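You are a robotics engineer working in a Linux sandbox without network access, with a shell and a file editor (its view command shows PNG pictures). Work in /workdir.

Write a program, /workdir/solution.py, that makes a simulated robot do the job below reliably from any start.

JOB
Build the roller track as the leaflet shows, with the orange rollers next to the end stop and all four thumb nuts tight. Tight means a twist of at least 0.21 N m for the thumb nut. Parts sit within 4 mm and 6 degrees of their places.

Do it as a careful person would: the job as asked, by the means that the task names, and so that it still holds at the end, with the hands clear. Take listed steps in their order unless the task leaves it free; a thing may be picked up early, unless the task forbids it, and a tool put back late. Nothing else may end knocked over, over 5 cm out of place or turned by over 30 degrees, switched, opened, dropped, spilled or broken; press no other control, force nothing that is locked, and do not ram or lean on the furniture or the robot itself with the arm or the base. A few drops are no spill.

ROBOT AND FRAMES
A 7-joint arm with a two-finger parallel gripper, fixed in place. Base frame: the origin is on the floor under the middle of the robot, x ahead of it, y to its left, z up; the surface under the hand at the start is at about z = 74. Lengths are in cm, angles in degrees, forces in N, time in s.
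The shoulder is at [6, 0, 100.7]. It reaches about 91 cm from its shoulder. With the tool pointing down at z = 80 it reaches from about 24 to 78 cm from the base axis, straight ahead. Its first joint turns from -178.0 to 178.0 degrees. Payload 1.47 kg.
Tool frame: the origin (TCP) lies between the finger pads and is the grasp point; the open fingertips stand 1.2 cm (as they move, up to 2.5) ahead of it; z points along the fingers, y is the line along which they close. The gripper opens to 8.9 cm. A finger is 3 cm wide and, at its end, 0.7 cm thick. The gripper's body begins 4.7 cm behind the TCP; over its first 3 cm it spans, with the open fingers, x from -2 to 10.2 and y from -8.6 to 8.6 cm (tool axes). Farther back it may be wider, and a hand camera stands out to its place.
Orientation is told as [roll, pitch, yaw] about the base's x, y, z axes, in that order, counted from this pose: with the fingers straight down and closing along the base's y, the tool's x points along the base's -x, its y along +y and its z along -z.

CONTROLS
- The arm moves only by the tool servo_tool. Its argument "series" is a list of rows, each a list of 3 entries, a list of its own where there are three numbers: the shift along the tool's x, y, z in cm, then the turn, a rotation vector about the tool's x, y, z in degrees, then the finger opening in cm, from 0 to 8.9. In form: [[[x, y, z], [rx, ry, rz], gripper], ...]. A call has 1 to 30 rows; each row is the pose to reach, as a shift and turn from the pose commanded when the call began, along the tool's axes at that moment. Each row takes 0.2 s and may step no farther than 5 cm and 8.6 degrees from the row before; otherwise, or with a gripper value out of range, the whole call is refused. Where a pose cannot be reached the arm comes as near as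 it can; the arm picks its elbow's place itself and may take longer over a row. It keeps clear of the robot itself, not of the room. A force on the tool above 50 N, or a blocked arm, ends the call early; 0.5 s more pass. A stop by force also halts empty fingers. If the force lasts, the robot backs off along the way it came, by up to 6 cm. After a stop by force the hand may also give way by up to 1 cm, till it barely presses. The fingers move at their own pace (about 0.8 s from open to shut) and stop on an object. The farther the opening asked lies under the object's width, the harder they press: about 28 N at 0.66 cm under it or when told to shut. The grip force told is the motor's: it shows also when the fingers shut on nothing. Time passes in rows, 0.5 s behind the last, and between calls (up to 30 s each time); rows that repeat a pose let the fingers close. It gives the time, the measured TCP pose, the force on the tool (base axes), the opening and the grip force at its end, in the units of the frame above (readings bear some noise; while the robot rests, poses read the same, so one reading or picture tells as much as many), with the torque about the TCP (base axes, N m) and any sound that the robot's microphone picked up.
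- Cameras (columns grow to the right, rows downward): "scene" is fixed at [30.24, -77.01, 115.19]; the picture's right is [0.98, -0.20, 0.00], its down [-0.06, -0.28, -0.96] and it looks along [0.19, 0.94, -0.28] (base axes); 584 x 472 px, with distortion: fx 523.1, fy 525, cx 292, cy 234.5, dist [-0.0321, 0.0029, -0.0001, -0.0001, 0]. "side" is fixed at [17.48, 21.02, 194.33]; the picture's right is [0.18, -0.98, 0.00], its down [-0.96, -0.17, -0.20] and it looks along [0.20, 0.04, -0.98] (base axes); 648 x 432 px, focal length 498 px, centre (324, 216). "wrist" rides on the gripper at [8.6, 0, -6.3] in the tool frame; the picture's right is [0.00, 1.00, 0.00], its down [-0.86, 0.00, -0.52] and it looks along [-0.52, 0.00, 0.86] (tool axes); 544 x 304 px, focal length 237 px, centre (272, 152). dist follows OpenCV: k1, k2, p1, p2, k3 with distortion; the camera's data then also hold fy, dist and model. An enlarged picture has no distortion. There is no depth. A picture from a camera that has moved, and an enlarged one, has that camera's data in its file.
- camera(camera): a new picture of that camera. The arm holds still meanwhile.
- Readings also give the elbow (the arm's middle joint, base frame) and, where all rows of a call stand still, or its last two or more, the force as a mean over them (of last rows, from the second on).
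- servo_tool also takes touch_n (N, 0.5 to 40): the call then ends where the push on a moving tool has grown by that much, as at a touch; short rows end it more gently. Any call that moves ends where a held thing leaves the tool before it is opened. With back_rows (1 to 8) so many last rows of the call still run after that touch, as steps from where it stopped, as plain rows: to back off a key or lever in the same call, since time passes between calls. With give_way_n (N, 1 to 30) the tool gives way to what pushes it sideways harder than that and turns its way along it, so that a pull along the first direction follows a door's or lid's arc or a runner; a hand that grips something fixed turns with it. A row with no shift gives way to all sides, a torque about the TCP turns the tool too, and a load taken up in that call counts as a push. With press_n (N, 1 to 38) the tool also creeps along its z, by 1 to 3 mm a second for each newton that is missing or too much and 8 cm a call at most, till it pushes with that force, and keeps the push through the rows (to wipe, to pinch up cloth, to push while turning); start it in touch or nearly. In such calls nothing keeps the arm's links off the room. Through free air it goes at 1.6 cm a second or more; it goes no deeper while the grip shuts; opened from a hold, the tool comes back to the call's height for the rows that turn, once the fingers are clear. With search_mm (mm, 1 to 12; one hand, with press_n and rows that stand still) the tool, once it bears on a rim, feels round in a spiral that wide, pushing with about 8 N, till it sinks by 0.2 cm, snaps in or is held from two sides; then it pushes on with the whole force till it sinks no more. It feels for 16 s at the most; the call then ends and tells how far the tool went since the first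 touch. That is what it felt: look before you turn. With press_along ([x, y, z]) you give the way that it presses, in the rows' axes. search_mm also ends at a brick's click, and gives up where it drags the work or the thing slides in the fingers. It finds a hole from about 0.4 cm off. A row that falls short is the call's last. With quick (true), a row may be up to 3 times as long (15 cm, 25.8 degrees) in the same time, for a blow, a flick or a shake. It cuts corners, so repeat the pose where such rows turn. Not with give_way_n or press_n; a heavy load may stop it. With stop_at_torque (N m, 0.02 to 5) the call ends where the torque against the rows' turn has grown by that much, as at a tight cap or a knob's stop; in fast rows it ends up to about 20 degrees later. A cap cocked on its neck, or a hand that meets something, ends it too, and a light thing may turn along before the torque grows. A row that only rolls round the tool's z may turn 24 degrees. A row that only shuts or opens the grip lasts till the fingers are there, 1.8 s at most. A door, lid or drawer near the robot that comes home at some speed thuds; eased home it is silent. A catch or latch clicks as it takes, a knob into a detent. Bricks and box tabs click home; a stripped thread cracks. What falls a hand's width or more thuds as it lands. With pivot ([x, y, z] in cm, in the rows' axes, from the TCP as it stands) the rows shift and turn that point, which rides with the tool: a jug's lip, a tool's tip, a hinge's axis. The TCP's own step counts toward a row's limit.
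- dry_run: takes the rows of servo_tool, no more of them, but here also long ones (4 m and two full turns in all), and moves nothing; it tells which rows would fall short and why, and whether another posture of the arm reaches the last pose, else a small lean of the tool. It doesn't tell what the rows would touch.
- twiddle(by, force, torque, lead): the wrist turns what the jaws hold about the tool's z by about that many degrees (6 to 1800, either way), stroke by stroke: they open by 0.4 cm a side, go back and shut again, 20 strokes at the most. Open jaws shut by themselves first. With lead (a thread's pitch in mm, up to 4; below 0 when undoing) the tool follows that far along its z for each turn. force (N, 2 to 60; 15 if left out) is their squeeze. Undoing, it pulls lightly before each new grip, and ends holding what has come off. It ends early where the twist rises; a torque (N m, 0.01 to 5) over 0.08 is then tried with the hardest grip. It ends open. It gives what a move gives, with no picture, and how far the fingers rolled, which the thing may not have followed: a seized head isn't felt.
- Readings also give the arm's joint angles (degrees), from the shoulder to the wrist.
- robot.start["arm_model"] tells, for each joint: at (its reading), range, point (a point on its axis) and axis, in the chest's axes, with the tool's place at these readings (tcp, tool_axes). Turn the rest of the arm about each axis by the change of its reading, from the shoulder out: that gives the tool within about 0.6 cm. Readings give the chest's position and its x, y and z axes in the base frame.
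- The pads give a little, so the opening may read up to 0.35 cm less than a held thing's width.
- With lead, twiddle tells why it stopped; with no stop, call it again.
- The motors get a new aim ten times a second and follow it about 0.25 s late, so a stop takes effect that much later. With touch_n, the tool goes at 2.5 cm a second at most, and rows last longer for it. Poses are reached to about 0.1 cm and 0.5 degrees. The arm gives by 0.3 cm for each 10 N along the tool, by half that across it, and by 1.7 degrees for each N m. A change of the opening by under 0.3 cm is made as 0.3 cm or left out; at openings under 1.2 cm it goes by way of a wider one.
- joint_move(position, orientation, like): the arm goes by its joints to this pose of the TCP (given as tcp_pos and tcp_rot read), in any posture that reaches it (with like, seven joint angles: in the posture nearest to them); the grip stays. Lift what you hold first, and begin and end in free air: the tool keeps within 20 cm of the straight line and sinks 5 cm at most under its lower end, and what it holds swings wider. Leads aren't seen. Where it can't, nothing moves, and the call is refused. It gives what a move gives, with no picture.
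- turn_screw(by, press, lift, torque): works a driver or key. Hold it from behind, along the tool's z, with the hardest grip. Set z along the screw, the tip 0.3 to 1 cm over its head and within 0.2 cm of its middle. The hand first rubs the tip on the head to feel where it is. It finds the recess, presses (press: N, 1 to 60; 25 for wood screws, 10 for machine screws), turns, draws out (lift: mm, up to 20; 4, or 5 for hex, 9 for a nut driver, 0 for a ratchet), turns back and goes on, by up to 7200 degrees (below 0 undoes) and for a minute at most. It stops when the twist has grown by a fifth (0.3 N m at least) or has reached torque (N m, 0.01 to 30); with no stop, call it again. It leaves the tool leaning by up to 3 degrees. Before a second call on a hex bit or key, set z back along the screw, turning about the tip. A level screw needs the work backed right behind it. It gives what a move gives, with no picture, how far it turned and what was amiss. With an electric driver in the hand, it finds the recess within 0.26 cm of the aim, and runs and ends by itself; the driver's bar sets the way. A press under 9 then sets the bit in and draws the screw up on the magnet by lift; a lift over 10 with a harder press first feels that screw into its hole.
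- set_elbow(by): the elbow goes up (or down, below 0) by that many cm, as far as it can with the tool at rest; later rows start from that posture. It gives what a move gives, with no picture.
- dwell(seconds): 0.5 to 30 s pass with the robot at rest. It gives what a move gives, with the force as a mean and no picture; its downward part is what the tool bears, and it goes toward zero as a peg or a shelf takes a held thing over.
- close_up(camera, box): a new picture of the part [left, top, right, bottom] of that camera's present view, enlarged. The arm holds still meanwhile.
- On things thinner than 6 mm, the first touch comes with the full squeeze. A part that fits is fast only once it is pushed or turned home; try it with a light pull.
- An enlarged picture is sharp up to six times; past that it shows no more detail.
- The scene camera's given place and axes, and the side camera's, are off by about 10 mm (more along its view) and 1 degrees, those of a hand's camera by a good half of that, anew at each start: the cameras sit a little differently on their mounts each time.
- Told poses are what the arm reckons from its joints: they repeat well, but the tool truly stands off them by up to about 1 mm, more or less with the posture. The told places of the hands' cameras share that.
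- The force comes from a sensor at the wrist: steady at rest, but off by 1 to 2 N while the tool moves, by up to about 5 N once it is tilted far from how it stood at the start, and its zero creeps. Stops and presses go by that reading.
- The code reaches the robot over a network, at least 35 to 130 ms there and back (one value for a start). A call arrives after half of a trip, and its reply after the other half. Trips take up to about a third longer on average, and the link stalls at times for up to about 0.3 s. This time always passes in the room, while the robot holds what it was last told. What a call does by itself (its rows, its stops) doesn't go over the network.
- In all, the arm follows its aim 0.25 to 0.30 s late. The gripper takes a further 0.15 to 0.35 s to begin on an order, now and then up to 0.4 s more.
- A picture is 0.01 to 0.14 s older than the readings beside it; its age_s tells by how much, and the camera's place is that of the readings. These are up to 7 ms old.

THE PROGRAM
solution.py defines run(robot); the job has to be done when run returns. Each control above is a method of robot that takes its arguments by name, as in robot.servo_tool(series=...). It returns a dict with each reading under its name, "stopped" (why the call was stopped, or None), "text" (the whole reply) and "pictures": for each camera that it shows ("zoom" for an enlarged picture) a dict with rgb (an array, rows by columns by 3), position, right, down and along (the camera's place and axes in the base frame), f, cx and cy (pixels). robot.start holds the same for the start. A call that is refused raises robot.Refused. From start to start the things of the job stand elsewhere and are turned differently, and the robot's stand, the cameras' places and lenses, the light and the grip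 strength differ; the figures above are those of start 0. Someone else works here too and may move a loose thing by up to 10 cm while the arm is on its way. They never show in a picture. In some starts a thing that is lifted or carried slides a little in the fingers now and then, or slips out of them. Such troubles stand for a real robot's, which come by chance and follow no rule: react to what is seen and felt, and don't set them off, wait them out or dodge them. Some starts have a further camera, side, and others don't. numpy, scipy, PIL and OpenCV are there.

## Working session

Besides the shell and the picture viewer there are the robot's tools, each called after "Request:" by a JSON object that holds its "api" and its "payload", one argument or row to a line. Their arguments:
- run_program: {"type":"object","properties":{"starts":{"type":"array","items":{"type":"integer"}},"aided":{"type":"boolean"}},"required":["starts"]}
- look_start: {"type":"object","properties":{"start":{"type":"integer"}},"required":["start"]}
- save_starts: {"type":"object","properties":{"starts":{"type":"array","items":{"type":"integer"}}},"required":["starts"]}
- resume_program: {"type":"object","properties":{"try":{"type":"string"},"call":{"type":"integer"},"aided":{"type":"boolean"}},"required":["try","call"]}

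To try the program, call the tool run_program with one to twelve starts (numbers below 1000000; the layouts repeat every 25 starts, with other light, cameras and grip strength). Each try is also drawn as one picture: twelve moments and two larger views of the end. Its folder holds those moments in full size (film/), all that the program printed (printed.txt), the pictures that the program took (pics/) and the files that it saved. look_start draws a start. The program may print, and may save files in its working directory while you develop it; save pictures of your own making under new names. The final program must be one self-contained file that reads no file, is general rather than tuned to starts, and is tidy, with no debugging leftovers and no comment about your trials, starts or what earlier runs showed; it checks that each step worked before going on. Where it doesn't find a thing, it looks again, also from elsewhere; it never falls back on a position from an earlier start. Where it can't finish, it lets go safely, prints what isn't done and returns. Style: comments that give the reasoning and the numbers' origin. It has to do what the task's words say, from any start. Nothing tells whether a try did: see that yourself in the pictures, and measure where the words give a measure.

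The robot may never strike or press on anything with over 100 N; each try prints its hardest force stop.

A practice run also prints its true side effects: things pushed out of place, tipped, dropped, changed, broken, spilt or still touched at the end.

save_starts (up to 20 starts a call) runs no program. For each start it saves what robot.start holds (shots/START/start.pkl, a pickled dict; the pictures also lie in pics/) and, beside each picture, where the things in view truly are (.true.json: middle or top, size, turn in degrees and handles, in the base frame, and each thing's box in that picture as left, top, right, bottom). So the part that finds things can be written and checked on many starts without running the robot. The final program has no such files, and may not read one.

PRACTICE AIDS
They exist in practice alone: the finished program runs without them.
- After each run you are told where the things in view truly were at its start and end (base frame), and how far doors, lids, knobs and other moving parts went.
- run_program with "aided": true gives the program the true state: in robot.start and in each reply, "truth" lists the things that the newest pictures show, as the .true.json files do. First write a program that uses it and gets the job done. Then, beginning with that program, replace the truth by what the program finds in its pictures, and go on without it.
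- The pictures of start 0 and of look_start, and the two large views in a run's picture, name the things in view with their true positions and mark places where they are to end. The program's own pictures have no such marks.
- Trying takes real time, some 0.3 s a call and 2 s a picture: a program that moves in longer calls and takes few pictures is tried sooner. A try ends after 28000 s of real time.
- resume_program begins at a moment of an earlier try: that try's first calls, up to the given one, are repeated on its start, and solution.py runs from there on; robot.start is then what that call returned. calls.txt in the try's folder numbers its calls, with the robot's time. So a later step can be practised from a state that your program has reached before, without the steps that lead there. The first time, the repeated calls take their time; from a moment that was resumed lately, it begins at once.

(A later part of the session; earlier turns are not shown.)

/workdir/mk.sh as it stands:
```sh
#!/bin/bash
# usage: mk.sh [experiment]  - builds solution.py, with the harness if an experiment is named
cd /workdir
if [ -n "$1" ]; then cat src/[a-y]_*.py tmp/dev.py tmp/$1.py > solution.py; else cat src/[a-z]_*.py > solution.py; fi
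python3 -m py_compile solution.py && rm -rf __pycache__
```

```bash
cd /workdir && cat src/g_job.py
```

```text
# ---------------------------------------------------------------- the job

THREAD_PITCH = 0.125  # M8
NUT_START = 0.7  # a nut slips on to this height over its seat; there its thread takes
TIGHT = 0.21 + 0.08  # as asked, and the readings scatter by 0.02 and their zero drifts by 0.04
PULL_TO = 0.36  # aimed at; the pads slip on the nut at about 0.5


class Job:
    def __init__(self, robot):
        self.arm = Arm(robot)
        self.bench = Bench(self.arm)
        self.planner = Planner(self.arm, self.bench)
        self.held = None  # the grasp in force
        self.troubles = (Trouble, robot.Refused)

    # -------- getting about

    def load(self):
        return self.held.part.boxes(self.arm.pose @ self.held.hold) if self.held else []

    def aloft(self, pose):
        """The way from a pose to where the hand and its load clear the studs and the leaflet."""
        points = skin(finger_boxes(2) + HAND + (self.held.part.boxes(self.held.hold) if self.held else []), 99)
        rise = max(0, self.bench.plate[2, 3] + STUD_HEIGHT + 1.6 * (not self.held) + 0.7 - apply(pose, points)[:, 2].min())
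        way = [pose] + [self.arm.within(shifted(pose, Z * lift)) for lift in (min(rise, 4), rise)]
        way.append(shifted(way[-1], -self.bench.site[:3, 1] * max(0, self.bench.local(way[-1][:3, 3])[1] - 2)))
        return way

    def travel(self, goal):
        self.arm.raise_elbow()
        way = self.aloft(self.arm.aim)[1:] + self.aloft(goal)[::-1]
        self.arm.move(*way, step=2.5 if self.held else 3.5)

    def park(self):
        self.travel(self.arm.facing(self.bench.site[:3, 3], 50))

    def look(self, target, distance, across=None):
        """Pictures from above.  The fingers hide the picture's lower middle, so a long thing
        is best seen lying across it."""
        arm = self.arm
        arm.raise_elbow()
        if arm.twist > 70:
            self.park()
            arm.unwind(arm.aim)
        swing = 0 if across is None else (bearing(across) - arm.outward(target)) % 180 - 90
        self.travel(arm.facing(target, distance, swing))
        return arm.overview(2)

    def survey(self):
        """Looks over the whole bench; the near row is there because the fingers hide the front."""
        views, site = [], self.bench.site
        self.arm.opening = 0.8
        for x, y in ((36, 4), (0, 4), (-36, 4), (-32, -17), (0, -19), (32, -17)):
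            views += self.look(apply(site, [x, y, 0]), 44, site[:3, 0])
        self.bench.locate_leaflet(views)
        self.bench.recognise(views)

    def follow_track(self):
        """The plate lies loose on the bench, so its place is made sure of before the hand goes
        down to it.  A near view scatters by 0.2; a move is measured from above.  Tells the move."""
        arm, bench, before = self.arm, self.bench, self.bench.plate
        if bench.see_track(arm.overview(), self.load())[1] > 0.25:
            views = self.look(before[:3, 3], 40, before[:3, 0])
            pose, moved = bench.see_track(views, self.load(), anywhere=True)
            if moved == np.inf:
                raise Trouble('the track is not where it was')
            if moved > 0.2:
                bench.move_track(pose)
        return bench.plate @ inv(before)

    # -------- taking a part

    def find(self, name):
        """The nearest loose part of a kind, sought afresh from close by, and the views of it."""
        bench = self.bench
        for _ in range(3):
            if not bench.loose(name):
                break
            known = min(bench.loose(name), key=lambda part: norm(part.place - self.arm.shoulder))
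            self.arm.opening = GRIPS[name][0] + 1.2
            views = self.look(known.place, 22 + 0.8 * known.shape.half[0], None if name in RINGS else known.pose[:3, 0])
            bench.parts.remove(known)
            bench.recognise(views)
            for part in bench.loose(name):
                if norm(part.place - known.place) < 1.5:
                    return part, views
            if bench.missing():
                break
        raise Trouble(f'the {name} is not where it was')

    def pick(self, grasp, views):
        arm, bench, part = self.arm, self.bench, grasp.part
        arm.opening = grasp.opening
        self.travel(grasp.start @ inv(grasp.hold) @ frame(-4 * Z))
        view = arm.close_up(part.boxes())
        pose, quality = bench.measure(part, [view])
        if quality < 0.45 or gap(pose, part.pose)[0] > 0.4:
            raise Trouble(f'the {part.name} is no longer where it was')
        likeness = inv(part.pose) @ grasp.start
        part.pose = bench.measure(part, [view] + views)[0]
        grasp.start = part.pose @ likeness
        tool = grasp.taken = grasp.start @ inv(grasp.hold)
        arm.move(tool @ frame(-3.5 * Z))
        arm.move(tool, step=0.4, touch_n=5)
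        arm.grip(0)
        self.held = grasp
        self.confirm_grip()
        # The camera judges changes of the hold better than the hold itself, unless that is far off.
        seen, quality = self.sight_in_hand()
        along = (inv(grasp.hold) @ seen)[0, 3]
        if abs(along) > 0.25 and quality > 0.7:
            grasp.hold = grasp.hold @ frame(along * X)
        if gap(seen, grasp.hold)[0] < 0.35 and quality > 0.45:
            grasp.bias, grasp.quality = inv(seen) @ grasp.hold, quality

    def gripping(self, width):
        return width - 0.45 < self.arm.width < width + 0.35  # the pads give by up to 0.35

    def confirm_grip(self):
        if not self.gripping(self.held.width):
            raise Trouble(f'the {self.held.part.name} is not in the fingers')

    def sight_in_hand(self):
        """The part's pose in the fingers.  It may slide and turn in the pads' plane, most readily
        downwards.  Left out is what the camera can't tell: a plain part's place along its length
        with no end in sight, and a roller's tilt."""
        arm, grasp, name = self.arm, self.held, self.held.part.name
        view, shape = arm.close_up(self.load()), SHAPES[name]
        pose = view.tool @ grasp.hold @ inv(grasp.bias)
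        axes, tilts = pose[:3, :3], name not in ROLLERS
        along = name != 'bar' if tilts else view.shows(apply(pose, [[7.6, 0, 1.2]]))[0]
        leeway, best = ((0.3 if tilts else 0.1) * along, 0.1, 0.3, 0.5 * tilts, 2 * tilts, 0.5), (pose, -1)
        for k, spans in enumerate(([0] * 6, (0, 0, 1.2, 0, 0, 0), (1.5 * along, 0, 1.2, 0, 8 * tilts, 0))):
            if k < 2 or best[1] < 0.75 * grasp.quality:
                fit = refine(shape, search(shape, pose, [view], spans, axes), [view], leeway, axes)
                best = fit if fit[1] > best[1] + 0.08 else best
        return inv(view.tool) @ best[0], best[1]

    def inspect(self):
        """Brings the hold up to date, in case the part has slid."""
        self.confirm_grip()
        grasp = self.held
        seen, quality = self.sight_in_hand()
        if quality < 0.5 * grasp.quality:
            raise Trouble(f'the {grasp.part.name} has shifted in the fingers')
        distance, angle = gap(seen @ grasp.bias, grasp.hold)
        if distance > 0.08 or angle > 1.5:  # less is the noise of measuring
            grasp.hold = seen @ grasp.bias

    # -------- putting it in

    def tool_over(self, height):
        grasp = self.held
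        name = grasp.part.name if grasp.seat in self.bench.seats else None  # only studs let it rock
        return self.planner.tool_for(name, shifted(grasp.end, Z * height), grasp.hold)

    def height(self):
        """How far the held part is over its seat."""
        return (self.arm.pose @ self.held.hold - self.held.end)[2, 3]

    def hover(self, seat):
        self.travel(self.tool_over(seat.rise + 0.7)[0])
        self.held.end = self.follow_track() @ self.held.end
        if gap(self.arm.aim, self.tool_over(seat.rise + 0.7)[0])[0] > 1:
            self.travel(self.tool_over(seat.rise + 0.7)[0])
        self.inspect()
        self.arm.move(self.tool_over(seat.rise + 0.5)[0])

    def descend(self, lowest, aside=0.0):
        """Down the planned line, until the part touches something."""
        heights = [*np.arange(self.height() - 0.1, lowest, -0.2), lowest, lowest]
        self.arm.follow([shifted(self.tool_over(height)[0], aside) for height in heights], touch_n=5)
        self.confirm_grip()

    def lower(self, seat, lowest):
        """Down to a height over the seat; where the part catches, the hand feels its way on."""
        arm, aside = self.arm, np.zeros(3)
        while True:
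            before = self.height()
            self.descend(lowest - 0.4, aside)
            caught = self.height()
            if caught > lowest + 0.2:
                arm.feel(7)
            if seat.name not in ROLLERS:  # a roller that tips as one end catches would seem to have slid
                self.inspect()
            if self.height() > max(lowest + 0.45, caught - 0.3):
                arm.feel(9, search_mm=4)
            elif self.height() < lowest + 0.45:
                return
            aside = (arm.pose - self.tool_over(self.height())[0])[:3, 3] * [1, 1, 0]
            if self.height() > before - 0.2 or norm(aside) > 0.7:  # more than slips and errors explain
                raise Trouble(f'the {seat.name} does not go in')

    def hook(self, seat, tilt):
        """A tipped part goes onto the studs' threads until it wedges.  Tipping the hand further
        rocks it upright between the fingertips, and friction keeps it so as the hand comes back."""
        grasp, hold, shank = self.held, self.held.hold, seat.rise - THREAD_LENGTH
        self.lower(seat, seat.rise - min(THREAD_PLAY / np.radians(tilt), THREAD_LENGTH) - 0.1)
        for _ in range(2):
            pose = shifted(grasp.end, Z * self.height())
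            engaged = min(seat.rise - self.height(), 2 * grasp.part.shape.half[2])
            further = tilt + np.degrees(THREAD_PLAY / engaged) + 1.5  # 1.5 of it springs back
            for way in ((further, THREAD_PLAY), (tilt, 0)):
                tool = self.planner.rocked(seat.name, pose, hold, *way)
                self.arm.follow(self.arm.path([tool], 0.4) + [tool] * 2)
            grasp.hold = inv(tool) @ pose
            self.descend(shank - 1.0)
            if self.height() < shank - 0.6:
                break

    def insert(self, seat):
        self.hover(seat)
        tilt = self.tool_over(seat.rise - 1)[1]
        if tilt > FREE_TILT + 1:
            self.hook(seat, tilt)
        self.lower(seat, NUT_START * (seat.name == 'nut'))
        self.enter(seat, self.held.part)
        self.release()

    def enter(self, seat, part):
        """Notes that the part is in the seat."""
        seat.part, part.fitted = part, True
        part.pose = shifted(seat.pose, Z * NUT_START * (seat.name == 'nut'))

    def release(self):
        width, self.held = self.held.width, None
        self.arm.let_go(width + 0.6)

    def set_down(self, tool):
        """Lays the held part down by touch, with the hand at about this pose."""
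        arm, grasp = self.arm, self.held
        self.travel(shifted(tool, 2.5 * Z))
        arm.follow([shifted(tool, Z * height) for height in np.arange(2.3, -0.7, -0.2)], touch_n=4)
        grasp.part.pose = arm.pose @ grasp.hold
        self.release()

    def check(self, seat):
        """Measures a fitted part, from afar too if the nearest view leaves doubt.  One that has
        caught on something stands at least 1.2 too high."""
        part = seat.part
        for distance in (0, 22 + 0.8 * part.shape.half[0], 35):
            views = self.look(part.place, distance, part.pose[:3, 0]) if distance else [self.arm.close_up(part.boxes())]
            screens, axes, along = self.bench.obstacles(part)[1:], part.pose[:3, :3], part.name not in LONG
            pose = search(part.shape, part.pose, views, (0.3 * along, 0.3, 0, 0, 0, 0), axes, screens, 0.1)
            pose, quality = refine(part.shape, pose, views, (0.3 * along, 0.3, 0.5, 0, 0, 0.5), axes, screens)
            error = (inv(part.pose) @ pose)[:3, 3]
            if quality > 0.5 and norm(error[:2]) < 0.4 and abs(error[2]) < 0.6:
                return pose
        self.bench.parts.remove(part)
        seat.part = None
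        raise Trouble(f'the {seat.name} is not in its place')

    def fit(self, seat):
        """Fits a part.  One that can't be gripped as its seat needs is first laid better."""
        for _ in range(6):  # a nut on its head may need two moves and two quarter turns
            part, views = self.find(seat.name)
            grasp = self.planner.grasp(part, seat) if part.upright else None
            grasp = grasp or self.planner.errand(part)
            if grasp is None:
                break
            self.pick(grasp, views)
            if grasp.seat is seat:
                self.insert(seat)
                return self.check(seat)
            self.set_down(grasp.end @ inv(grasp.hold))
        raise Trouble(f'the {seat.name} cannot be gripped as its place needs')

    # -------- the nuts

    def take_hold(self, tools, height):
        """Swings the open hand through these poses and grips the nut.  Gives the force and
        the moment before the grip, which are the sensor's zero in this posture."""
        arm = self.arm
        arm.move(*[shifted(tool, Z * height) for tool in tools])
        zero = arm.force, arm.moment
        arm.grip(0)
        if not self.gripping(GRIPS['nut'][0]):
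            raise Trouble('the fingers missed the nut')
        return zero

    def approach(self, seat):
        """Brings the open hand over a nut on its stud.  Gives the stroke and the nut's height."""
        self.arm.opening = NUT_OPENING
        self.travel(shifted(self.planner.stroke(seat)[0], Z) @ frame(-3 * Z))
        self.follow_track()
        height = (self.check(seat) - seat.pose)[2, 3]
        stroke = self.planner.stroke(seat)
        over = shifted(stroke[0], Z) @ frame(-3 * Z)
        if gap(self.arm.aim, over)[0] > 1:  # it took a second look from elsewhere
            self.travel(over)
        return stroke, max(height, 0)

    def run_down(self, seat):
        """Turns the nut down stroke by stroke until it meets the bar."""
        arm = self.arm
        stroke, height = self.approach(seat)
        sweep, back = 4 * (len(stroke) - 1), stroke[:1]
        for _ in range(int((height / THREAD_PITCH + 2) * 360 / sweep)):  # two turns to spare
            self.take_hold(back, height)
            heights = np.maximum(height - THREAD_PITCH / 90 * np.arange(len(stroke)), 0)
            stopped = arm.follow([shifted(tool, Z * up) for tool, up in zip(stroke, heights)][2::2], stop_at_torque=0.2)
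            arm.grip(NUT_OPENING)
            reached = int(np.argmin([gap(arm.pose, tool)[1] for tool in stroke]))
            height, back = heights[reached], stroke[reached:0:-6] + stroke[:1]
            seat.part.pose = shifted(seat.pose, Z * height)
            if stopped and height < 0.15:
                return arm.let_go(NUT_OPENING)
        raise Trouble('the nut does not come down onto the bar')

    def pull_tight(self, seat):
        """Turns the nut on in small steps until it bears the twist at rest.  (Moving, it shows
        more than it keeps.)  The pads hold best on its flats, which come by every 45 degrees."""
        arm = self.arm
        stroke, height = self.approach(seat)
        if height > 0.15:
            raise Trouble('the nut stands off the bar')
        force, moment = self.take_hold(stroke[:1], 0)
        seat.twist = 0
        for tool in stroke[1:]:
            arm.follow([tool] * 4)
            lever = (arm.pose - seat.pose)[:3, 3] / 100  # from the stud to the TCP, in m
            seat.twist = max(seat.twist, (arm.moment - moment + np.cross(lever, arm.force - force))[2])
            if seat.twist > PULL_TO:
                break
        arm.let_go(NUT_OPENING)
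        if seat.twist < TIGHT:
            raise Trouble(f'the nut bears only {seat.twist:.2f} N m')

    # -------- the whole

    def at_seat(self, margin):
        """Whether the held part is in its seat on the track, or at most this far from clear of it."""
        grasp = self.held
        return (grasp.seat in self.bench.seats
                and gap(self.arm.pose @ grasp.hold, grasp.end)[0] < grasp.seat.rise + margin)

    def withdraw(self):
        """Draws the held part out of its seat.  Tells whether it came."""
        while self.at_seat(1) and self.height() < self.held.seat.rise:
            before = self.height()
            self.arm.follow([self.tool_over(before + 0.3 * k)[0] for k in range(1, 9)], give_way_n=4)
            self.arm.aim = self.arm.pose
            if self.height() < before + 0.5:
                return False
        return self.gripping(self.held.width)

    def empty_hand(self):
        """Lays a held part back.  One that stays behind at its seat may be in all the same."""
        arm, grasp = self.arm, self.held
        if grasp is not None and self.gripping(grasp.width) and self.withdraw():
            return self.set_down(grasp.taken)
        left_at_seat, self.held = grasp is not None and self.at_seat(2), None
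        if left_at_seat:
            self.enter(grasp.seat, grasp.part)
        elif grasp is not None:
            self.bench.parts.remove(grasp.part)
        arm.let_go(max(arm.opening, arm.width + 0.6))
        if left_at_seat:
            with suppress(Trouble):
                self.check(grasp.seat)

    def complete(self, seat):
        if seat.part is None:
            self.fit(seat)
        if seat.name == 'nut':
            self.run_down(seat)
            self.pull_tight(seat)

    def persist(self, step, *arguments):
        """Tries a step up to six times; from the third time on, with the hand set differently."""
        self.planner.shunned = []
        for attempt in range(6):
            try:
                if attempt:
                    self.empty_hand()
                    if self.bench.leaflet is not None and self.bench.missing():
                        self.survey()
                return step(*arguments)
            except self.troubles as trouble:
                print(f'Trouble: {trouble}')
                self.planner.shunned += [self.arm.aim] * (attempt > 0)
        raise Trouble('six tries at one step have failed')

    def build(self):
        self.persist(self.bench.locate_plate)
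        self.persist(self.survey)
        for seat in self.bench.seats:
            self.persist(self.complete, seat)
        for seat in self.bench.seats[-4:]:  # a bar settles as its second nut is done up
            self.persist(self.pull_tight, seat)
        self.persist(self.park)

    def abandon(self):
        """Leaves the hand empty and clear of the work, as far as the arm can still do that."""
        with suppress(*self.troubles):
            self.empty_hand()
        with suppress(*self.troubles):
            if self.held is not None:  # it can't be laid back: down onto whatever is under it
                arm = self.arm
                arm.follow(arm.path([shifted(arm.aim, Z * (self.bench.level - arm.aim[2, 3]))], 0.3), touch_n=4)
                self.release()
            if self.bench.site is not None:
                self.park()

    def undone(self):
        seats = self.bench.seats or leaflet_steps(np.eye(4))
        return [f'fit {seat.name}' if seat.part is None else 'tighten nut' for seat in seats
                if seat.part is None or (seat.name == 'nut' and seat.twist < TIGHT)]

    def run(self):
        try:
            self.build()
        except Trouble as trouble:
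            print(f'Stopped: {trouble}')
            self.abandon()
        if self.undone():
            print('Not done: ' + ', '.join(self.undone()))
        else:
            print('The track is built; its nuts bear ' + ', '.join(f'{seat.twist:.2f}' for seat in self.bench.seats[-4:]) + ' N m.')
```

```bash
cd /workdir && ./mk.sh x0 && cp -r src tmp/src_037 && cat tmp/sum.py && ls runs | tail -5
```

```text
import re,glob,sys
import numpy as np
for f in sorted(glob.glob(f'/workdir/runs/{sys.argv[1]}_*/log.txt')):
    L=open(f).read().split('\n'); name=f.split('/')[-2]
    tq=[(float(m[1]),float(m[2])) for l in L if (m:=re.match(r'TRACK .*q([\d.]+) max([\d.]+)',l))]
    ok=[t for t in tq if t[0]>0.4]
    n=lambda s: sum(s in l for l in L)
    print(name,'track',len(tq),'low',len(tq)-len(ok),'wide',n('TRACK wide'),'moved',n('MOVED'),'maxnoise',np.sort([t[1] for t in ok])[-3:],'search',n('search_mm'),'tight',n('TIGHT'),'elbow',n('set_e'),'joint',n('joint'))
    for l in L:
        if (m:=re.match(r'INSPECT (.*?) \[(.*?)\] \[(.*?)\] q([\d.]+)',l)):
            d=np.array(m[2].split(),float); r=np.array(m[3].split(),float)
            if np.linalg.norm(d)>0.27 or abs(r).max()>2.5 or float(m[4])<0.5: print('    ',l[:150])
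        if (m:=re.match(r'MEASURE (.*?) fitted \[(.*?)\] \[(.*?)\] q([\d.]+)',l)):
            d=np.array(m[2].split(),float)
            if np.linalg.norm(d)>0.3 or float(m[4])<0.55: print('    ',l[:150])
033_start34
033_start36
034_start36
035_start34
036_start34
```

Request:
{"api": "run_program", "payload": {
  "starts": [27,28,31,36,50,51,57,60],
  "aided": true
}}

```text
start 27: the program ran to its end; ended at 1958 s after 884 calls; force stops 0; side effects: none; picture: runs/037_start27/film.png
truly, at the start (base frame, cm): slotted side rail middle [63.1, 14.5, 75.8], turned 179.0 degrees; guide bar middle [62.5, 25.2, 74.8], turned 0.0 degrees; slotted side rail middle [63.3, 19.2, 75.8], turned 0.0 degrees; guide bar middle [58.5, 38.4, 74.8], turned 146.0 degrees; steel roller middle [49.4, -44.7, 76.2], turned 0.0 degrees; steel roller middle [60.2, -45.5, 76.2], turned 0.0 degrees; steel roller middle [65.6, -45.8, 76.2], turned 0.0 degrees; steel roller middle [76.4, -46.5, 76.2], turned 0.0 degrees; brake roller middle [54.8, -45.1, 76.2], turned 0.0 degrees; brake roller middle [71.0, -46.2, 76.2], turned 0.0 degrees; spacer sleeve middle [50.9, 7.5, 75.5], turned -76.0 degrees; spacer sleeve middle [42.7, -10.1, 75.5], turned 160.0 degrees; spacer sleeve middle [51.3, -26.2, 75.5], turned 17.0 degrees; spacer sleeve middle [54.9, -8.9, 75.5], turned 0.0 degrees; end stop middle [50.0, -31.8, 77.1], turned -91.0 degrees; thumb nut middle [53.4, -1.2, 74.8], turned -147.0 degrees
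truly, at the end (base frame, cm): slotted side rail middle [77.0, -9.1, 76.6], turned 90.0 degrees; guide bar middle [77.0, -9.0, 82.2], turned -90.0 degrees; slotted side rail middle [60.0, -9.1, 76.6], turned -90.0 degrees; guide bar middle [60.0, -9.0, 82.2], turned 90.0 degrees; steel roller middle [68.6, 2.5, 77.5], turned -90.0 degrees; steel roller middle [68.5, -2.1, 77.5], turned -90.0 degrees; steel roller middle [68.6, -6.8, 77.5], turned -90.0 degrees; steel roller middle [68.6, -11.4, 77.5], turned -90.0 degrees; brake roller middle [68.4, -15.9, 77.5], turned -90.0 degrees; brake roller middle [68.4, -20.6, 77.5], turned -90.0 degrees; spacer sleeve middle [77.0, -24.1, 79.9], turned -151.0 degrees; spacer sleeve middle [77.1, 6.0, 79.9], turned -125.0 degrees; spacer sleeve middle [60.0, -24.1, 79.9], turned 33.0 degrees; spacer sleeve middle [60.0, 6.0, 79.9], turned 15.0 degrees; end stop middle [68.5, -24.1, 77.9], turned -90.0 degrees; thumb nut middle [60.0, 6.0, 83.8], turned 144.0 degrees
[884] The track is built; its nuts bear 0.60, 0.48, 0.45, 0.41 N m.

start 28: the program ran to its end; ended at 2143 s after 950 calls; force stops 0; side effects: none; picture: runs/037_start28/film.png
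truly, at the start (base frame, cm): slotted side rail middle [71.2, 29.6, 75.8], turned -1.0 degrees; guide bar middle [64.0, 40.4, 74.8], turned 0.0 degrees; slotted side rail middle [75.9, 34.7, 75.8], turned -179.0 degrees; guide bar middle [68.5, 51.9, 74.8], turned 28.0 degrees; steel roller middle [56.9, -33.2, 76.2], turned 0.0 degrees; steel roller middle [67.6, -31.7, 76.2], turned 0.0 degrees; steel roller middle [73.0, -31.0, 76.2], turned 0.0 degrees; steel roller middle [83.7, -29.5, 76.2], turned 0.0 degrees; brake roller middle [62.3, -32.4, 76.2], turned 0.0 degrees; brake roller middle [78.4, -30.2, 76.2], turned 0.0 degrees; spacer sleeve middle [48.1, -3.0, 75.5], turned -176.0 degrees; spacer sleeve middle [61.7, -15.6, 75.5], turned 156.0 degrees; spacer sleeve middle [59.9, 23.7, 75.5], turned 38.0 degrees; spacer sleeve middle [68.4, -14.5, 75.5], turned -103.0 degrees; end stop middle [55.3, -11.1, 77.1], turned 11.0 degrees; thumb nut middle [51.8, 23.1, 74.8], turned 15.0 degrees
truly, at the end (base frame, cm): slotted side rail middle [82.0, 5.9, 76.6], turned 90.0 degrees; guide bar middle [82.0, 6.0, 82.2], turned 90.0 degrees; slotted side rail middle [65.1, 5.9, 76.6], turned -90.0 degrees; guide bar middle [65.0, 6.0, 82.2], turned 90.0 degrees; steel roller middle [73.6, 17.4, 77.5], turned -90.0 degrees; steel roller middle [73.6, 12.8, 77.5], turned -90.0 degrees; steel roller middle [73.6, 8.2, 77.5], turned -90.0 degrees; steel roller middle [73.5, 3.6, 77.5], turned -90.0 degrees; brake roller middle [73.4, -1.0, 77.5], turned -90.0 degrees; brake roller middle [73.6, -5.7, 77.5], turned -90.0 degrees; spacer sleeve middle [82.1, 20.9, 79.9], turned -146.0 degrees; spacer sleeve middle [81.9, -9.1, 79.9], turned 142.0 degrees;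 spacer sleeve middle [65.1, 21.0, 79.9], turned 38.0 degrees; spacer sleeve middle [65.0, -9.1, 79.9], turned -41.0 degrees; end stop middle [73.6, -9.1, 77.9], turned 90.0 degrees; thumb nut middle [65.1, 21.0, 83.8], turned 29.0 degrees
[950] The track is built; its nuts bear 0.54, 0.45, 0.52, 0.59 N m.

start 31: the program ran to its end; ended at 2226 s after 1049 calls; force stops 0; side effects: none; picture: runs/037_start31/film.png
truly, at the start (base frame, cm): slotted side rail middle [59.5, 25.6, 75.8], turned -4.0 degrees; guide bar middle [63.2, 36.2, 74.8], turned 3.0 degrees; slotted side rail middle [69.6, 48.4, 75.8], turned -172.0 degrees; guide bar middle [63.9, 41.8, 74.8], turned 1.0 degrees; steel roller middle [54.5, -41.6, 76.2], turned 0.0 degrees; steel roller middle [64.3, -37.0, 76.2], turned 0.0 degrees; steel roller middle [69.2, -34.7, 76.2], turned 0.0 degrees; steel roller middle [79.0, -30.2, 76.2], turned 0.0 degrees; brake roller middle [59.4, -39.3, 76.2], turned 0.0 degrees; brake roller middle [74.1, -32.5, 76.2], turned 0.0 degrees; spacer sleeve middle [45.4, -7.0, 75.5], turned 116.0 degrees; spacer sleeve middle [59.8, 30.8, 75.5], turned 27.0 degrees; spacer sleeve middle [55.0, 19.2, 75.5], turned -170.0 degrees; spacer sleeve middle [53.0, 0.0, 75.5], turned -4.0 degrees; end stop middle [52.2, -15.0, 77.1], turned -22.0 degrees; thumb nut middle [50.6, 17.1, 74.8], turned -97.0 degrees
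truly, at the end (base frame, cm): slotted side rail middle [77.1, 0.9, 76.6], turned 90.0 degrees; guide bar middle [77.1, 1.0, 82.2], turned 90.0 degrees; slotted side rail middle [60.0, 1.0, 76.6], turned -90.0 degrees; guide bar middle [60.0, 1.1, 82.2], turned 90.0 degrees; steel roller middle [68.7, 12.4, 77.5], turned -90.0 degrees; steel roller middle [68.6, 7.8, 77.5], turned -90.0 degrees; steel roller middle [68.6, 3.3, 77.5], turned -90.0 degrees; steel roller middle [68.7, -1.3, 77.5], turned -90.0 degrees; brake roller middle [68.6, -5.9, 77.5], turned -90.0 degrees; brake roller middle [68.6, -10.5, 77.5], turned -90.0 degrees; spacer sleeve middle [77.1, 15.9, 79.9], turned 99.0 degrees; spacer sleeve middle [60.0, -14.0, 79.9], turned -18.0 degrees; spacer sleeve middle [60.1, 16.0, 79.9], turned -172.0 degrees; spacer sleeve middle [77.0, -14.0, 79.9], turned -20.0 degrees; end stop middle [68.6, -14.1, 77.9], turned -90.0 degrees; thumb nut middle [60.0, -14.0, 83.8], turned 104.0 degrees
[678] Trouble: the nut bears only 0.27 N m
[990] Trouble: the nut bears only 0.29 N m
[1049] The track is built; its nuts bear 0.40, 0.36, 0.43, 0.41 N m.

start 36: the program ran to its end; ended at 2051 s after 932 calls; force stops 0; side effects: none; picture: runs/037_start36/film.png
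truly, at the start (base frame, cm): slotted side rail middle [55.1, 8.0, 75.8], turned -3.0 degrees; guide bar middle [51.8, 20.1, 74.8], turned 0.0 degrees; slotted side rail middle [59.5, 14.6, 75.8], turned 6.0 degrees; guide bar middle [61.8, 29.7, 74.8], turned 173.0 degrees; steel roller middle [45.3, -45.3, 76.2], turned 0.0 degrees; steel roller middle [55.6, -48.7, 76.2], turned 0.0 degrees; steel roller middle [60.7, -50.3, 76.2], turned 0.0 degrees; steel roller middle [71.0, -53.7, 76.2], turned 0.0 degrees; brake roller middle [50.4, -47.0, 76.2], turned 0.0 degrees; brake roller middle [65.8, -52.0, 76.2], turned 0.0 degrees; spacer sleeve middle [36.4, -19.9, 75.5], turned 122.0 degrees; spacer sleeve middle [37.6, -14.7, 75.5], turned -85.0 degrees; spacer sleeve middle [60.3, -34.7, 75.5], turned 44.0 degrees; spacer sleeve middle [33.7, -38.1, 75.5], turned 56.0 degrees; end stop middle [37.3, -31.9, 77.1], turned -86.0 degrees; thumb nut middle [42.8, -2.2, 74.8], turned 21.0 degrees
truly, at the end (base frame, cm): slotted side rail middle [67.1, -14.0, 76.6], turned -90.0 degrees; guide bar middle [67.0, -14.1, 82.2], turned -90.0 degrees; slotted side rail middle [50.0, -14.0, 76.6], turned -90.0 degrees; guide bar middle [50.0, -14.0, 82.2], turned 90.0 degrees; steel roller middle [58.6, -2.5, 77.5], turned -90.0 degrees; steel roller middle [58.6, -7.1, 77.5], turned -90.0 degrees; steel roller middle [58.7, -11.7, 77.5], turned -90.0 degrees; steel roller middle [58.6, -16.3, 77.5], turned -90.0 degrees; brake roller middle [58.6, -20.9, 77.5], turned -90.0 degrees; brake roller middle [58.5, -25.5, 77.5], turned -90.0 degrees; spacer sleeve middle [67.0, -29.0, 79.9], turned 141.0 degrees; spacer sleeve middle [67.0, 1.0, 79.9], turned -60.0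 degrees; spacer sleeve middle [50.0, -29.0, 79.9], turned 95.0 degrees; spacer sleeve middle [50.0, 1.0, 79.9], turned 114.0 degrees; end stop middle [58.6, -29.1, 77.9], turned -90.0 degrees; thumb nut middle [67.0, 1.0, 83.8], turned 16.0 degrees
[342] Trouble: the sleeve is no longer where it was
[932] The track is built; its nuts bear 0.50, 0.52, 0.47, 0.41 N m.

start 50: the program ran to its end; ended at 1948 s after 886 calls; force stops 0; side effects: none; picture: runs/037_start50/film.png
truly, at the start (base frame, cm): slotted side rail middle [22.8, 70.9, 75.8], turned 40.0 degrees; guide bar middle [25.1, 54.0, 74.8], turned 46.0 degrees; slotted side rail middle [26.9, 48.7, 75.8], turned 47.0 degrees; guide bar middle [22.5, 60.8, 74.8], turned 44.0 degrees; steel roller middle [69.9, -10.3, 76.2], turned 0.0 degrees; steel roller middle [74.0, -0.4, 76.2], turned 0.0 degrees; steel roller middle [76.1, 4.6, 76.2], turned 0.0 degrees; steel roller middle [80.2, 14.6, 76.2], turned 0.0 degrees; brake roller middle [71.9, -5.3, 76.2], turned 0.0 degrees; brake roller middle [78.1, 9.6, 76.2], turned 0.0 degrees; spacer sleeve middle [20.8, 28.8, 75.5], turned -58.0 degrees; spacer sleeve middle [37.2, 15.3, 75.5], turned -129.0 degrees; spacer sleeve middle [34.8, 25.6, 75.5], turned 39.0 degrees; spacer sleeve middle [54.3, 6.1, 75.5], turned -62.0 degrees; end stop middle [47.7, 7.7, 77.1], turned -44.0 degrees; thumb nut middle [20.1, 34.0, 74.8], turned 136.0 degrees
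truly, at the end (base frame, cm): slotted side rail middle [45.2, 25.4, 76.6], turned -45.0 degrees; guide bar middle [57.2, 37.5, 82.2], turned -45.0 degrees; slotted side rail middle [57.3, 37.5, 76.6], turned -45.0 degrees; guide bar middle [45.2, 25.4, 82.2], turned -45.0 degrees; steel roller middle [43.1, 39.6, 77.5], turned -45.0 degrees; steel roller middle [46.3, 36.4, 77.5], turned -45.0 degrees; steel roller middle [49.6, 33.1, 77.5], turned -45.0 degrees; steel roller middle [52.9, 30.0, 77.5], turned -45.0 degrees; brake roller middle [56.1, 26.6, 77.5], turned -45.0 degrees; brake roller middle [59.3, 23.3, 77.5], turned -45.0 degrees; spacer sleeve middle [46.6, 48.1, 79.9], turned -70.0 degrees; spacer sleeve middle [67.9, 26.9, 79.9], turned -98.0 degrees; spacer sleeve middle [34.6, 36.1, 79.9], turned 39.0 degrees; spacer sleeve middle [55.8, 14.9, 79.9], turned -35.0 degrees; end stop middle [61.8, 20.9, 77.9], turned -45.0 degrees; thumb nut middle [67.9, 26.8, 83.8], turned -22.0 degrees
[886] The track is built; its nuts bear 0.38, 0.43, 0.43, 0.44 N m.

start 51: the program ran to its end; ended at 2291 s after 1059 calls; force stops 0; side effects: none; picture: runs/037_start51/film.png
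truly, at the start (base frame, cm): slotted side rail middle [62.5, 18.5, 75.8], turned 0.0 degrees; guide bar middle [60.8, 31.6, 74.8], turned 0.0 degrees; slotted side rail middle [59.9, 23.7, 75.8], turned 6.0 degrees; guide bar middle [60.3, 36.6, 74.8], turned 1.0 degrees; steel roller middle [54.6, -42.2, 76.2], turned 0.0 degrees; steel roller middle [65.4, -42.1, 76.2], turned 0.0 degrees; steel roller middle [70.8, -42.0, 76.2], turned 0.0 degrees; steel roller middle [81.6, -41.9, 76.2], turned 0.0 degrees; brake roller middle [60.0, -42.1, 76.2], turned 0.0 degrees; brake roller middle [76.2, -42.0, 76.2], turned 0.0 degrees; spacer sleeve middle [51.7, -5.8, 75.5], turned -60.0 degrees; spacer sleeve middle [54.1, 10.8, 75.5], turned 81.0 degrees; spacer sleeve middle [48.5, -16.9, 75.5], turned -112.0 degrees; spacer sleeve middle [52.0, -27.8, 75.5], turned -49.0 degrees; end stop middle [49.8, -11.7, 77.1], turned -97.0 degrees; thumb nut middle [46.5, 11.3, 74.8], turned -57.0 degrees
truly, at the end (base frame, cm): slotted side rail middle [60.0, -4.1, 76.6], turned -90.0 degrees; guide bar middle [77.0, -4.0, 82.2], turned -90.0 degrees; slotted side rail middle [77.1, -4.0, 76.6], turned -90.0 degrees; guide bar middle [60.0, -4.0, 82.2], turned -90.0 degrees; steel roller middle [68.6, 7.4, 77.5], turned -90.0 degrees; steel roller middle [68.5, 2.8, 77.5], turned -90.0 degrees; steel roller middle [68.5, -1.8, 77.5], turned -90.0 degrees; steel roller middle [68.6, -6.4, 77.5], turned -90.0 degrees; brake roller middle [68.4, -11.0, 77.5], turned -90.0 degrees; brake roller middle [68.5, -15.6, 77.5], turned -90.0 degrees; spacer sleeve middle [77.0, -19.1, 79.9], turned -128.0 degrees; spacer sleeve middle [60.1, 10.9, 79.9], turned 81.0 degrees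; spacer sleeve middle [77.0, 10.9, 79.9], turned -66.0 degrees; spacer sleeve middle [60.0, -19.1, 79.9], turned -39.0 degrees; end stop middle [68.6, -19.1, 77.9], turned -90.0 degrees; thumb nut middle [77.0, -19.0, 83.8], turned -142.0 degrees
[100] Trouble: stopped in row 5: the held thing left the tool; the commanded pose is now the measured one
[351] Trouble: stopped in row 4: the held thing left the tool; the commanded pose is now the measured one
[1059] The track is built; its nuts bear 0.46, 0.37, 0.37, 0.57 N m.

start 57: the program ran to its end; ended at 2000 s after 899 calls; force stops 0; side effects: none; picture: runs/037_start57/film.png
truly, at the start (base frame, cm): slotted side rail middle [18.0, 66.9, 75.8], turned 48.0 degrees; guide bar middle [25.6, 51.6, 74.8], turned 38.0 degrees; slotted side rail middle [27.2, 43.2, 75.8], turned 47.0 degrees; guide bar middle [25.7, 62.9, 74.8], turned 45.0 degrees; steel roller middle [67.8, -11.0, 76.2], turned 0.0 degrees; steel roller middle [72.7, -1.4, 76.2], turned 0.0 degrees; steel roller middle [75.2, 3.4, 76.2], turned 0.0 degrees; steel roller middle [80.2, 13.0, 76.2], turned 0.0 degrees; brake roller middle [70.3, -6.2, 76.2], turned 0.0 degrees; brake roller middle [77.7, 8.2, 76.2], turned 0.0 degrees; spacer sleeve middle [45.5, 14.6, 75.5], turned -28.0 degrees; spacer sleeve middle [29.5, 28.9, 75.5], turned -52.0 degrees; spacer sleeve middle [40.4, 21.6, 75.5], turned -167.0 degrees; spacer sleeve middle [64.0, 14.5, 75.5], turned -33.0 degrees; end stop middle [50.8, 5.0, 77.1], turned 63.0 degrees; thumb nut middle [28.7, 35.1, 74.8], turned -144.0 degrees
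truly, at the end (base frame, cm): slotted side rail middle [45.2, 25.5, 76.6], turned -45.0 degrees; guide bar middle [57.3, 37.5, 82.2], turned -45.0 degrees; slotted side rail middle [57.2, 37.5, 76.6], turned -45.0 degrees; guide bar middle [45.2, 25.5, 82.2], turned -45.0 degrees; steel roller middle [43.2, 39.7, 77.5], turned -45.0 degrees; steel roller middle [46.4, 36.4, 77.5], turned -45.0 degrees; steel roller middle [49.6, 33.2, 77.5], turned -45.0 degrees; steel roller middle [52.9, 30.0, 77.5], turned -45.0 degrees; brake roller middle [56.1, 26.7, 77.5], turned -45.0 degrees; brake roller middle [59.4, 23.4, 77.5], turned -45.0 degrees; spacer sleeve middle [34.6, 36.1, 79.9], turned -13.0 degrees; spacer sleeve middle [46.7, 48.1, 79.9], turned -35.0 degrees; spacer sleeve middle [67.9, 26.9, 79.9], turned -168.0 degrees; spacer sleeve middle [55.8, 14.8, 79.9], turned 9.0 degrees; end stop middle [61.8, 20.9, 77.9], turned 135.0 degrees; thumb nut middle [55.8, 14.9, 83.8], turned 99.0 degrees
[899] The track is built; its nuts bear 0.41, 0.43, 0.44, 0.38 N m.

start 60: the program ran to its end; ended at 2047 s after 947 calls; force stops 0; side effects: none; picture: runs/037_start60/film.png
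truly, at the start (base frame, cm): slotted side rail middle [56.8, 26.7, 75.8], turned 1.0 degrees; guide bar middle [52.5, 40.2, 74.8], turned 0.0 degrees; slotted side rail middle [56.9, 33.9, 75.8], turned -7.0 degrees; guide bar middle [49.1, 54.6, 74.8], turned 39.0 degrees; steel roller middle [37.0, -30.4, 76.2], turned 0.0 degrees; steel roller middle [47.8, -29.2, 76.2], turned 0.0 degrees; steel roller middle [53.1, -28.6, 76.2], turned 0.0 degrees; steel roller middle [63.9, -27.4, 76.2], turned 0.0 degrees; brake roller middle [42.4, -29.8, 76.2], turned 0.0 degrees; brake roller middle [58.5, -28.0, 76.2], turned 0.0 degrees; spacer sleeve middle [40.6, 9.4, 75.5], turned -91.0 degrees; spacer sleeve middle [34.6, 7.1, 75.5], turned -53.0 degrees; spacer sleeve middle [52.8, -15.5, 75.5], turned 125.0 degrees; spacer sleeve middle [40.6, 4.3, 75.5], turned 139.0 degrees; end stop middle [42.4, -10.2, 77.1], turned -154.0 degrees; thumb nut middle [35.7, 27.5, 74.8], turned 156.0 degrees
truly, at the end (base frame, cm): slotted side rail middle [67.0, 6.0, 76.6], turned 90.0 degrees; guide bar middle [67.0, 6.0, 82.2], turned 90.0 degrees; slotted side rail middle [50.0, 6.0, 76.6], turned 90.0 degrees; guide bar middle [50.0, 5.9, 82.2], turned 90.0 degrees; steel roller middle [58.5, 17.5, 77.5], turned -90.0 degrees; steel roller middle [58.5, 12.9, 77.5], turned -90.0 degrees; steel roller middle [58.5, 8.3, 77.5], turned -90.0 degrees; steel roller middle [58.5, 3.7, 77.5], turned -90.0 degrees; brake roller middle [58.4, -0.9, 77.5], turned -90.0 degrees; brake roller middle [58.5, -5.6, 77.5], turned -90.0 degrees; spacer sleeve middle [50.0, 21.0, 79.9], turned -79.0 degrees; spacer sleeve middle [67.1, 20.9, 79.9], turned -53.0 degrees; spacer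 sleeve middle [50.0, -9.0, 79.9], turned 170.0 degrees; spacer sleeve middle [67.0, -9.0, 79.9], turned 125.0 degrees; end stop middle [58.5, -9.0, 77.9], turned -90.0 degrees; thumb nut middle [50.0, -9.0, 83.8], turned -14.0 degrees
[947] The track is built; its nuts bear 0.35, 0.35, 0.40, 0.36 N m.
```

```bash
cd /workdir && python3 tmp/sum.py 037 | cut -c1-170; ls runs/037_start27 | head -20; ls runs/037_start27/film
```

```text
037_start27 track 31 low 0 wide 0 moved 0 maxnoise [0.09 0.1  0.1 ] search 1 tight 8 elbow 16 joint 1
     INSPECT steel roller [-0.01  0.02 -0.34] [-0.    0.   -0.37] q0.92 TRUE[ 0.11 -0.01 -0.46] yaw179.0 tilt91
     INSPECT nut [-0.  0.  0.] [ 0. -0.  0.] q0.00 TRUE[ 0.12 -0.01  0.01] yaw-147.0 tilt1
     INSPECT nut [-0.09  0.03 -0.11] [-0.06 -0.86 -0.  ] q0.41 
037_start28 track 31 low 0 wide 0 moved 0 maxnoise [0.14 0.17 0.21] search 4 tight 8 elbow 12 joint 2
     MEASURE sleeve fitted [-0.1   0.01  0.41] [ 0.  0. -0.] q1.00 1 TRUE[ 0.08 -0.05  0.06] yaw-146.0 tilt0
     INSPECT bar [0.   0.13 0.32] [ 0.02 -0.62  0.04] q0.74 TRUE[ 0.08 -0.13  0.04] yaw90.0 tilt2
037_start31 track 34 low 0 wide 0 moved 0 maxnoise [0.13 0.15 0.17] search 8 tight 8 elbow 12 joint 1
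     INSPECT end stop [-0.12 -0.05 -0.26] [-0.01 -0.35  0.12] q0.93 TRUE[-0.    0.02  0.11] yaw-22.0 tilt0
037_start36 track 31 low 0 wide 0 moved 0 maxnoise [0.14 0.14 0.19] search 4 tight 8 elbow 21 joint 2
     INSPECT rail [-0.31 -0.02 -0.2 ] [-0.    4.48 -0.1 ] q0.77 TRUE[ 0.03  0.05 -0.02] yaw-90.0 tilt2
     INSPECT rail [0.29 0.01 0.23] [-0.04 -1.42  0.25] q0.97 TRUE[ 0.07 -0.33  0.17] yaw-90.0 tilt1
     INSPECT rail [-0.02 -0.01  0.  ] [-0.07 -2.85  0.11] q0.98 TRUE[-0.06  0.04 -0.04] yaw-90.0 tilt2
     INSPECT nut [ 0. -0.  0.] [-0. -0.  0.] q0.00 
037_start50 track 31 low 0 wide 0 moved 0 maxnoise [0.15 0.18 0.18] search 3 tight 8 elbow 24 joint 2
     INSPECT rail [ 0.   -0.    0.02] [-0.03 -3.77  0.07] q1.00 TRUE[-0.1  -0.03 -0.  ] yaw-45.0 tilt2
     INSPECT nut [-0.06  0.04 -0.05] [ 0.1  -0.13 -0.  ] q0.48 
037_start51 track 31 low 0 wide 0 moved 0 maxnoise [0.18 0.18 0.22] search 0 tight 8 elbow 27 joint 2
     INSPECT steel roller [-0.    0.01  0.3 ] [ 0.   -0.    0.22] q0.78 TRUE[-0.02  0.07  0.11] yaw178.0 tilt90
     INSPECT end stop [-0.13  0.   -0.32] [ 0.13 -0.08 -0.18] q0.82 TRUE[-0.08  0.01  0.05] yaw-97.0 tilt0
     INSPECT nut [ 1.28  0.03 -1.01] [-0.   7.7  0. ] q0.13 
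037_start57 track 31 low 0 wide 0 moved 0 maxnoise [0.11 0.14 0.16] search 3 tight 8 elbow 33 joint 1
037_start60 track 31 low 0 wide 0 moved 0 maxnoise [0.1  0.1  0.11] search 2 tight 8 elbow 20 joint 2
     INSPECT nut [-0. -0. -0.] [-0.  0.  0.] q0.00 
calls.txt
film
film.png
log.txt
ov_0071_hover.jpg
ov_0075_hand.jpg
ov_0078_hand.jpg
ov_0082_hand.jpg
ov_0085_seat.jpg
ov_0096_hover.jpg
ov_0100_hand.jpg
ov_0103_hand.jpg
ov_0107_hand.jpg
ov_0110_seat.jpg
ov_0117_hover.jpg
ov_0121_hand.jpg
ov_0126_hand.jpg
ov_0131_seat.jpg
ov_0138_hover.jpg
ov_0142_hand.jpg
00_0s.png
01_40s.png
02_122s.png
03_179s.png
04_307s.png
05_450s.png
06_699s.png
07_968s.png
08_1192s.png
09_1397s.png
10_1726s.png
11_1958s.png
```

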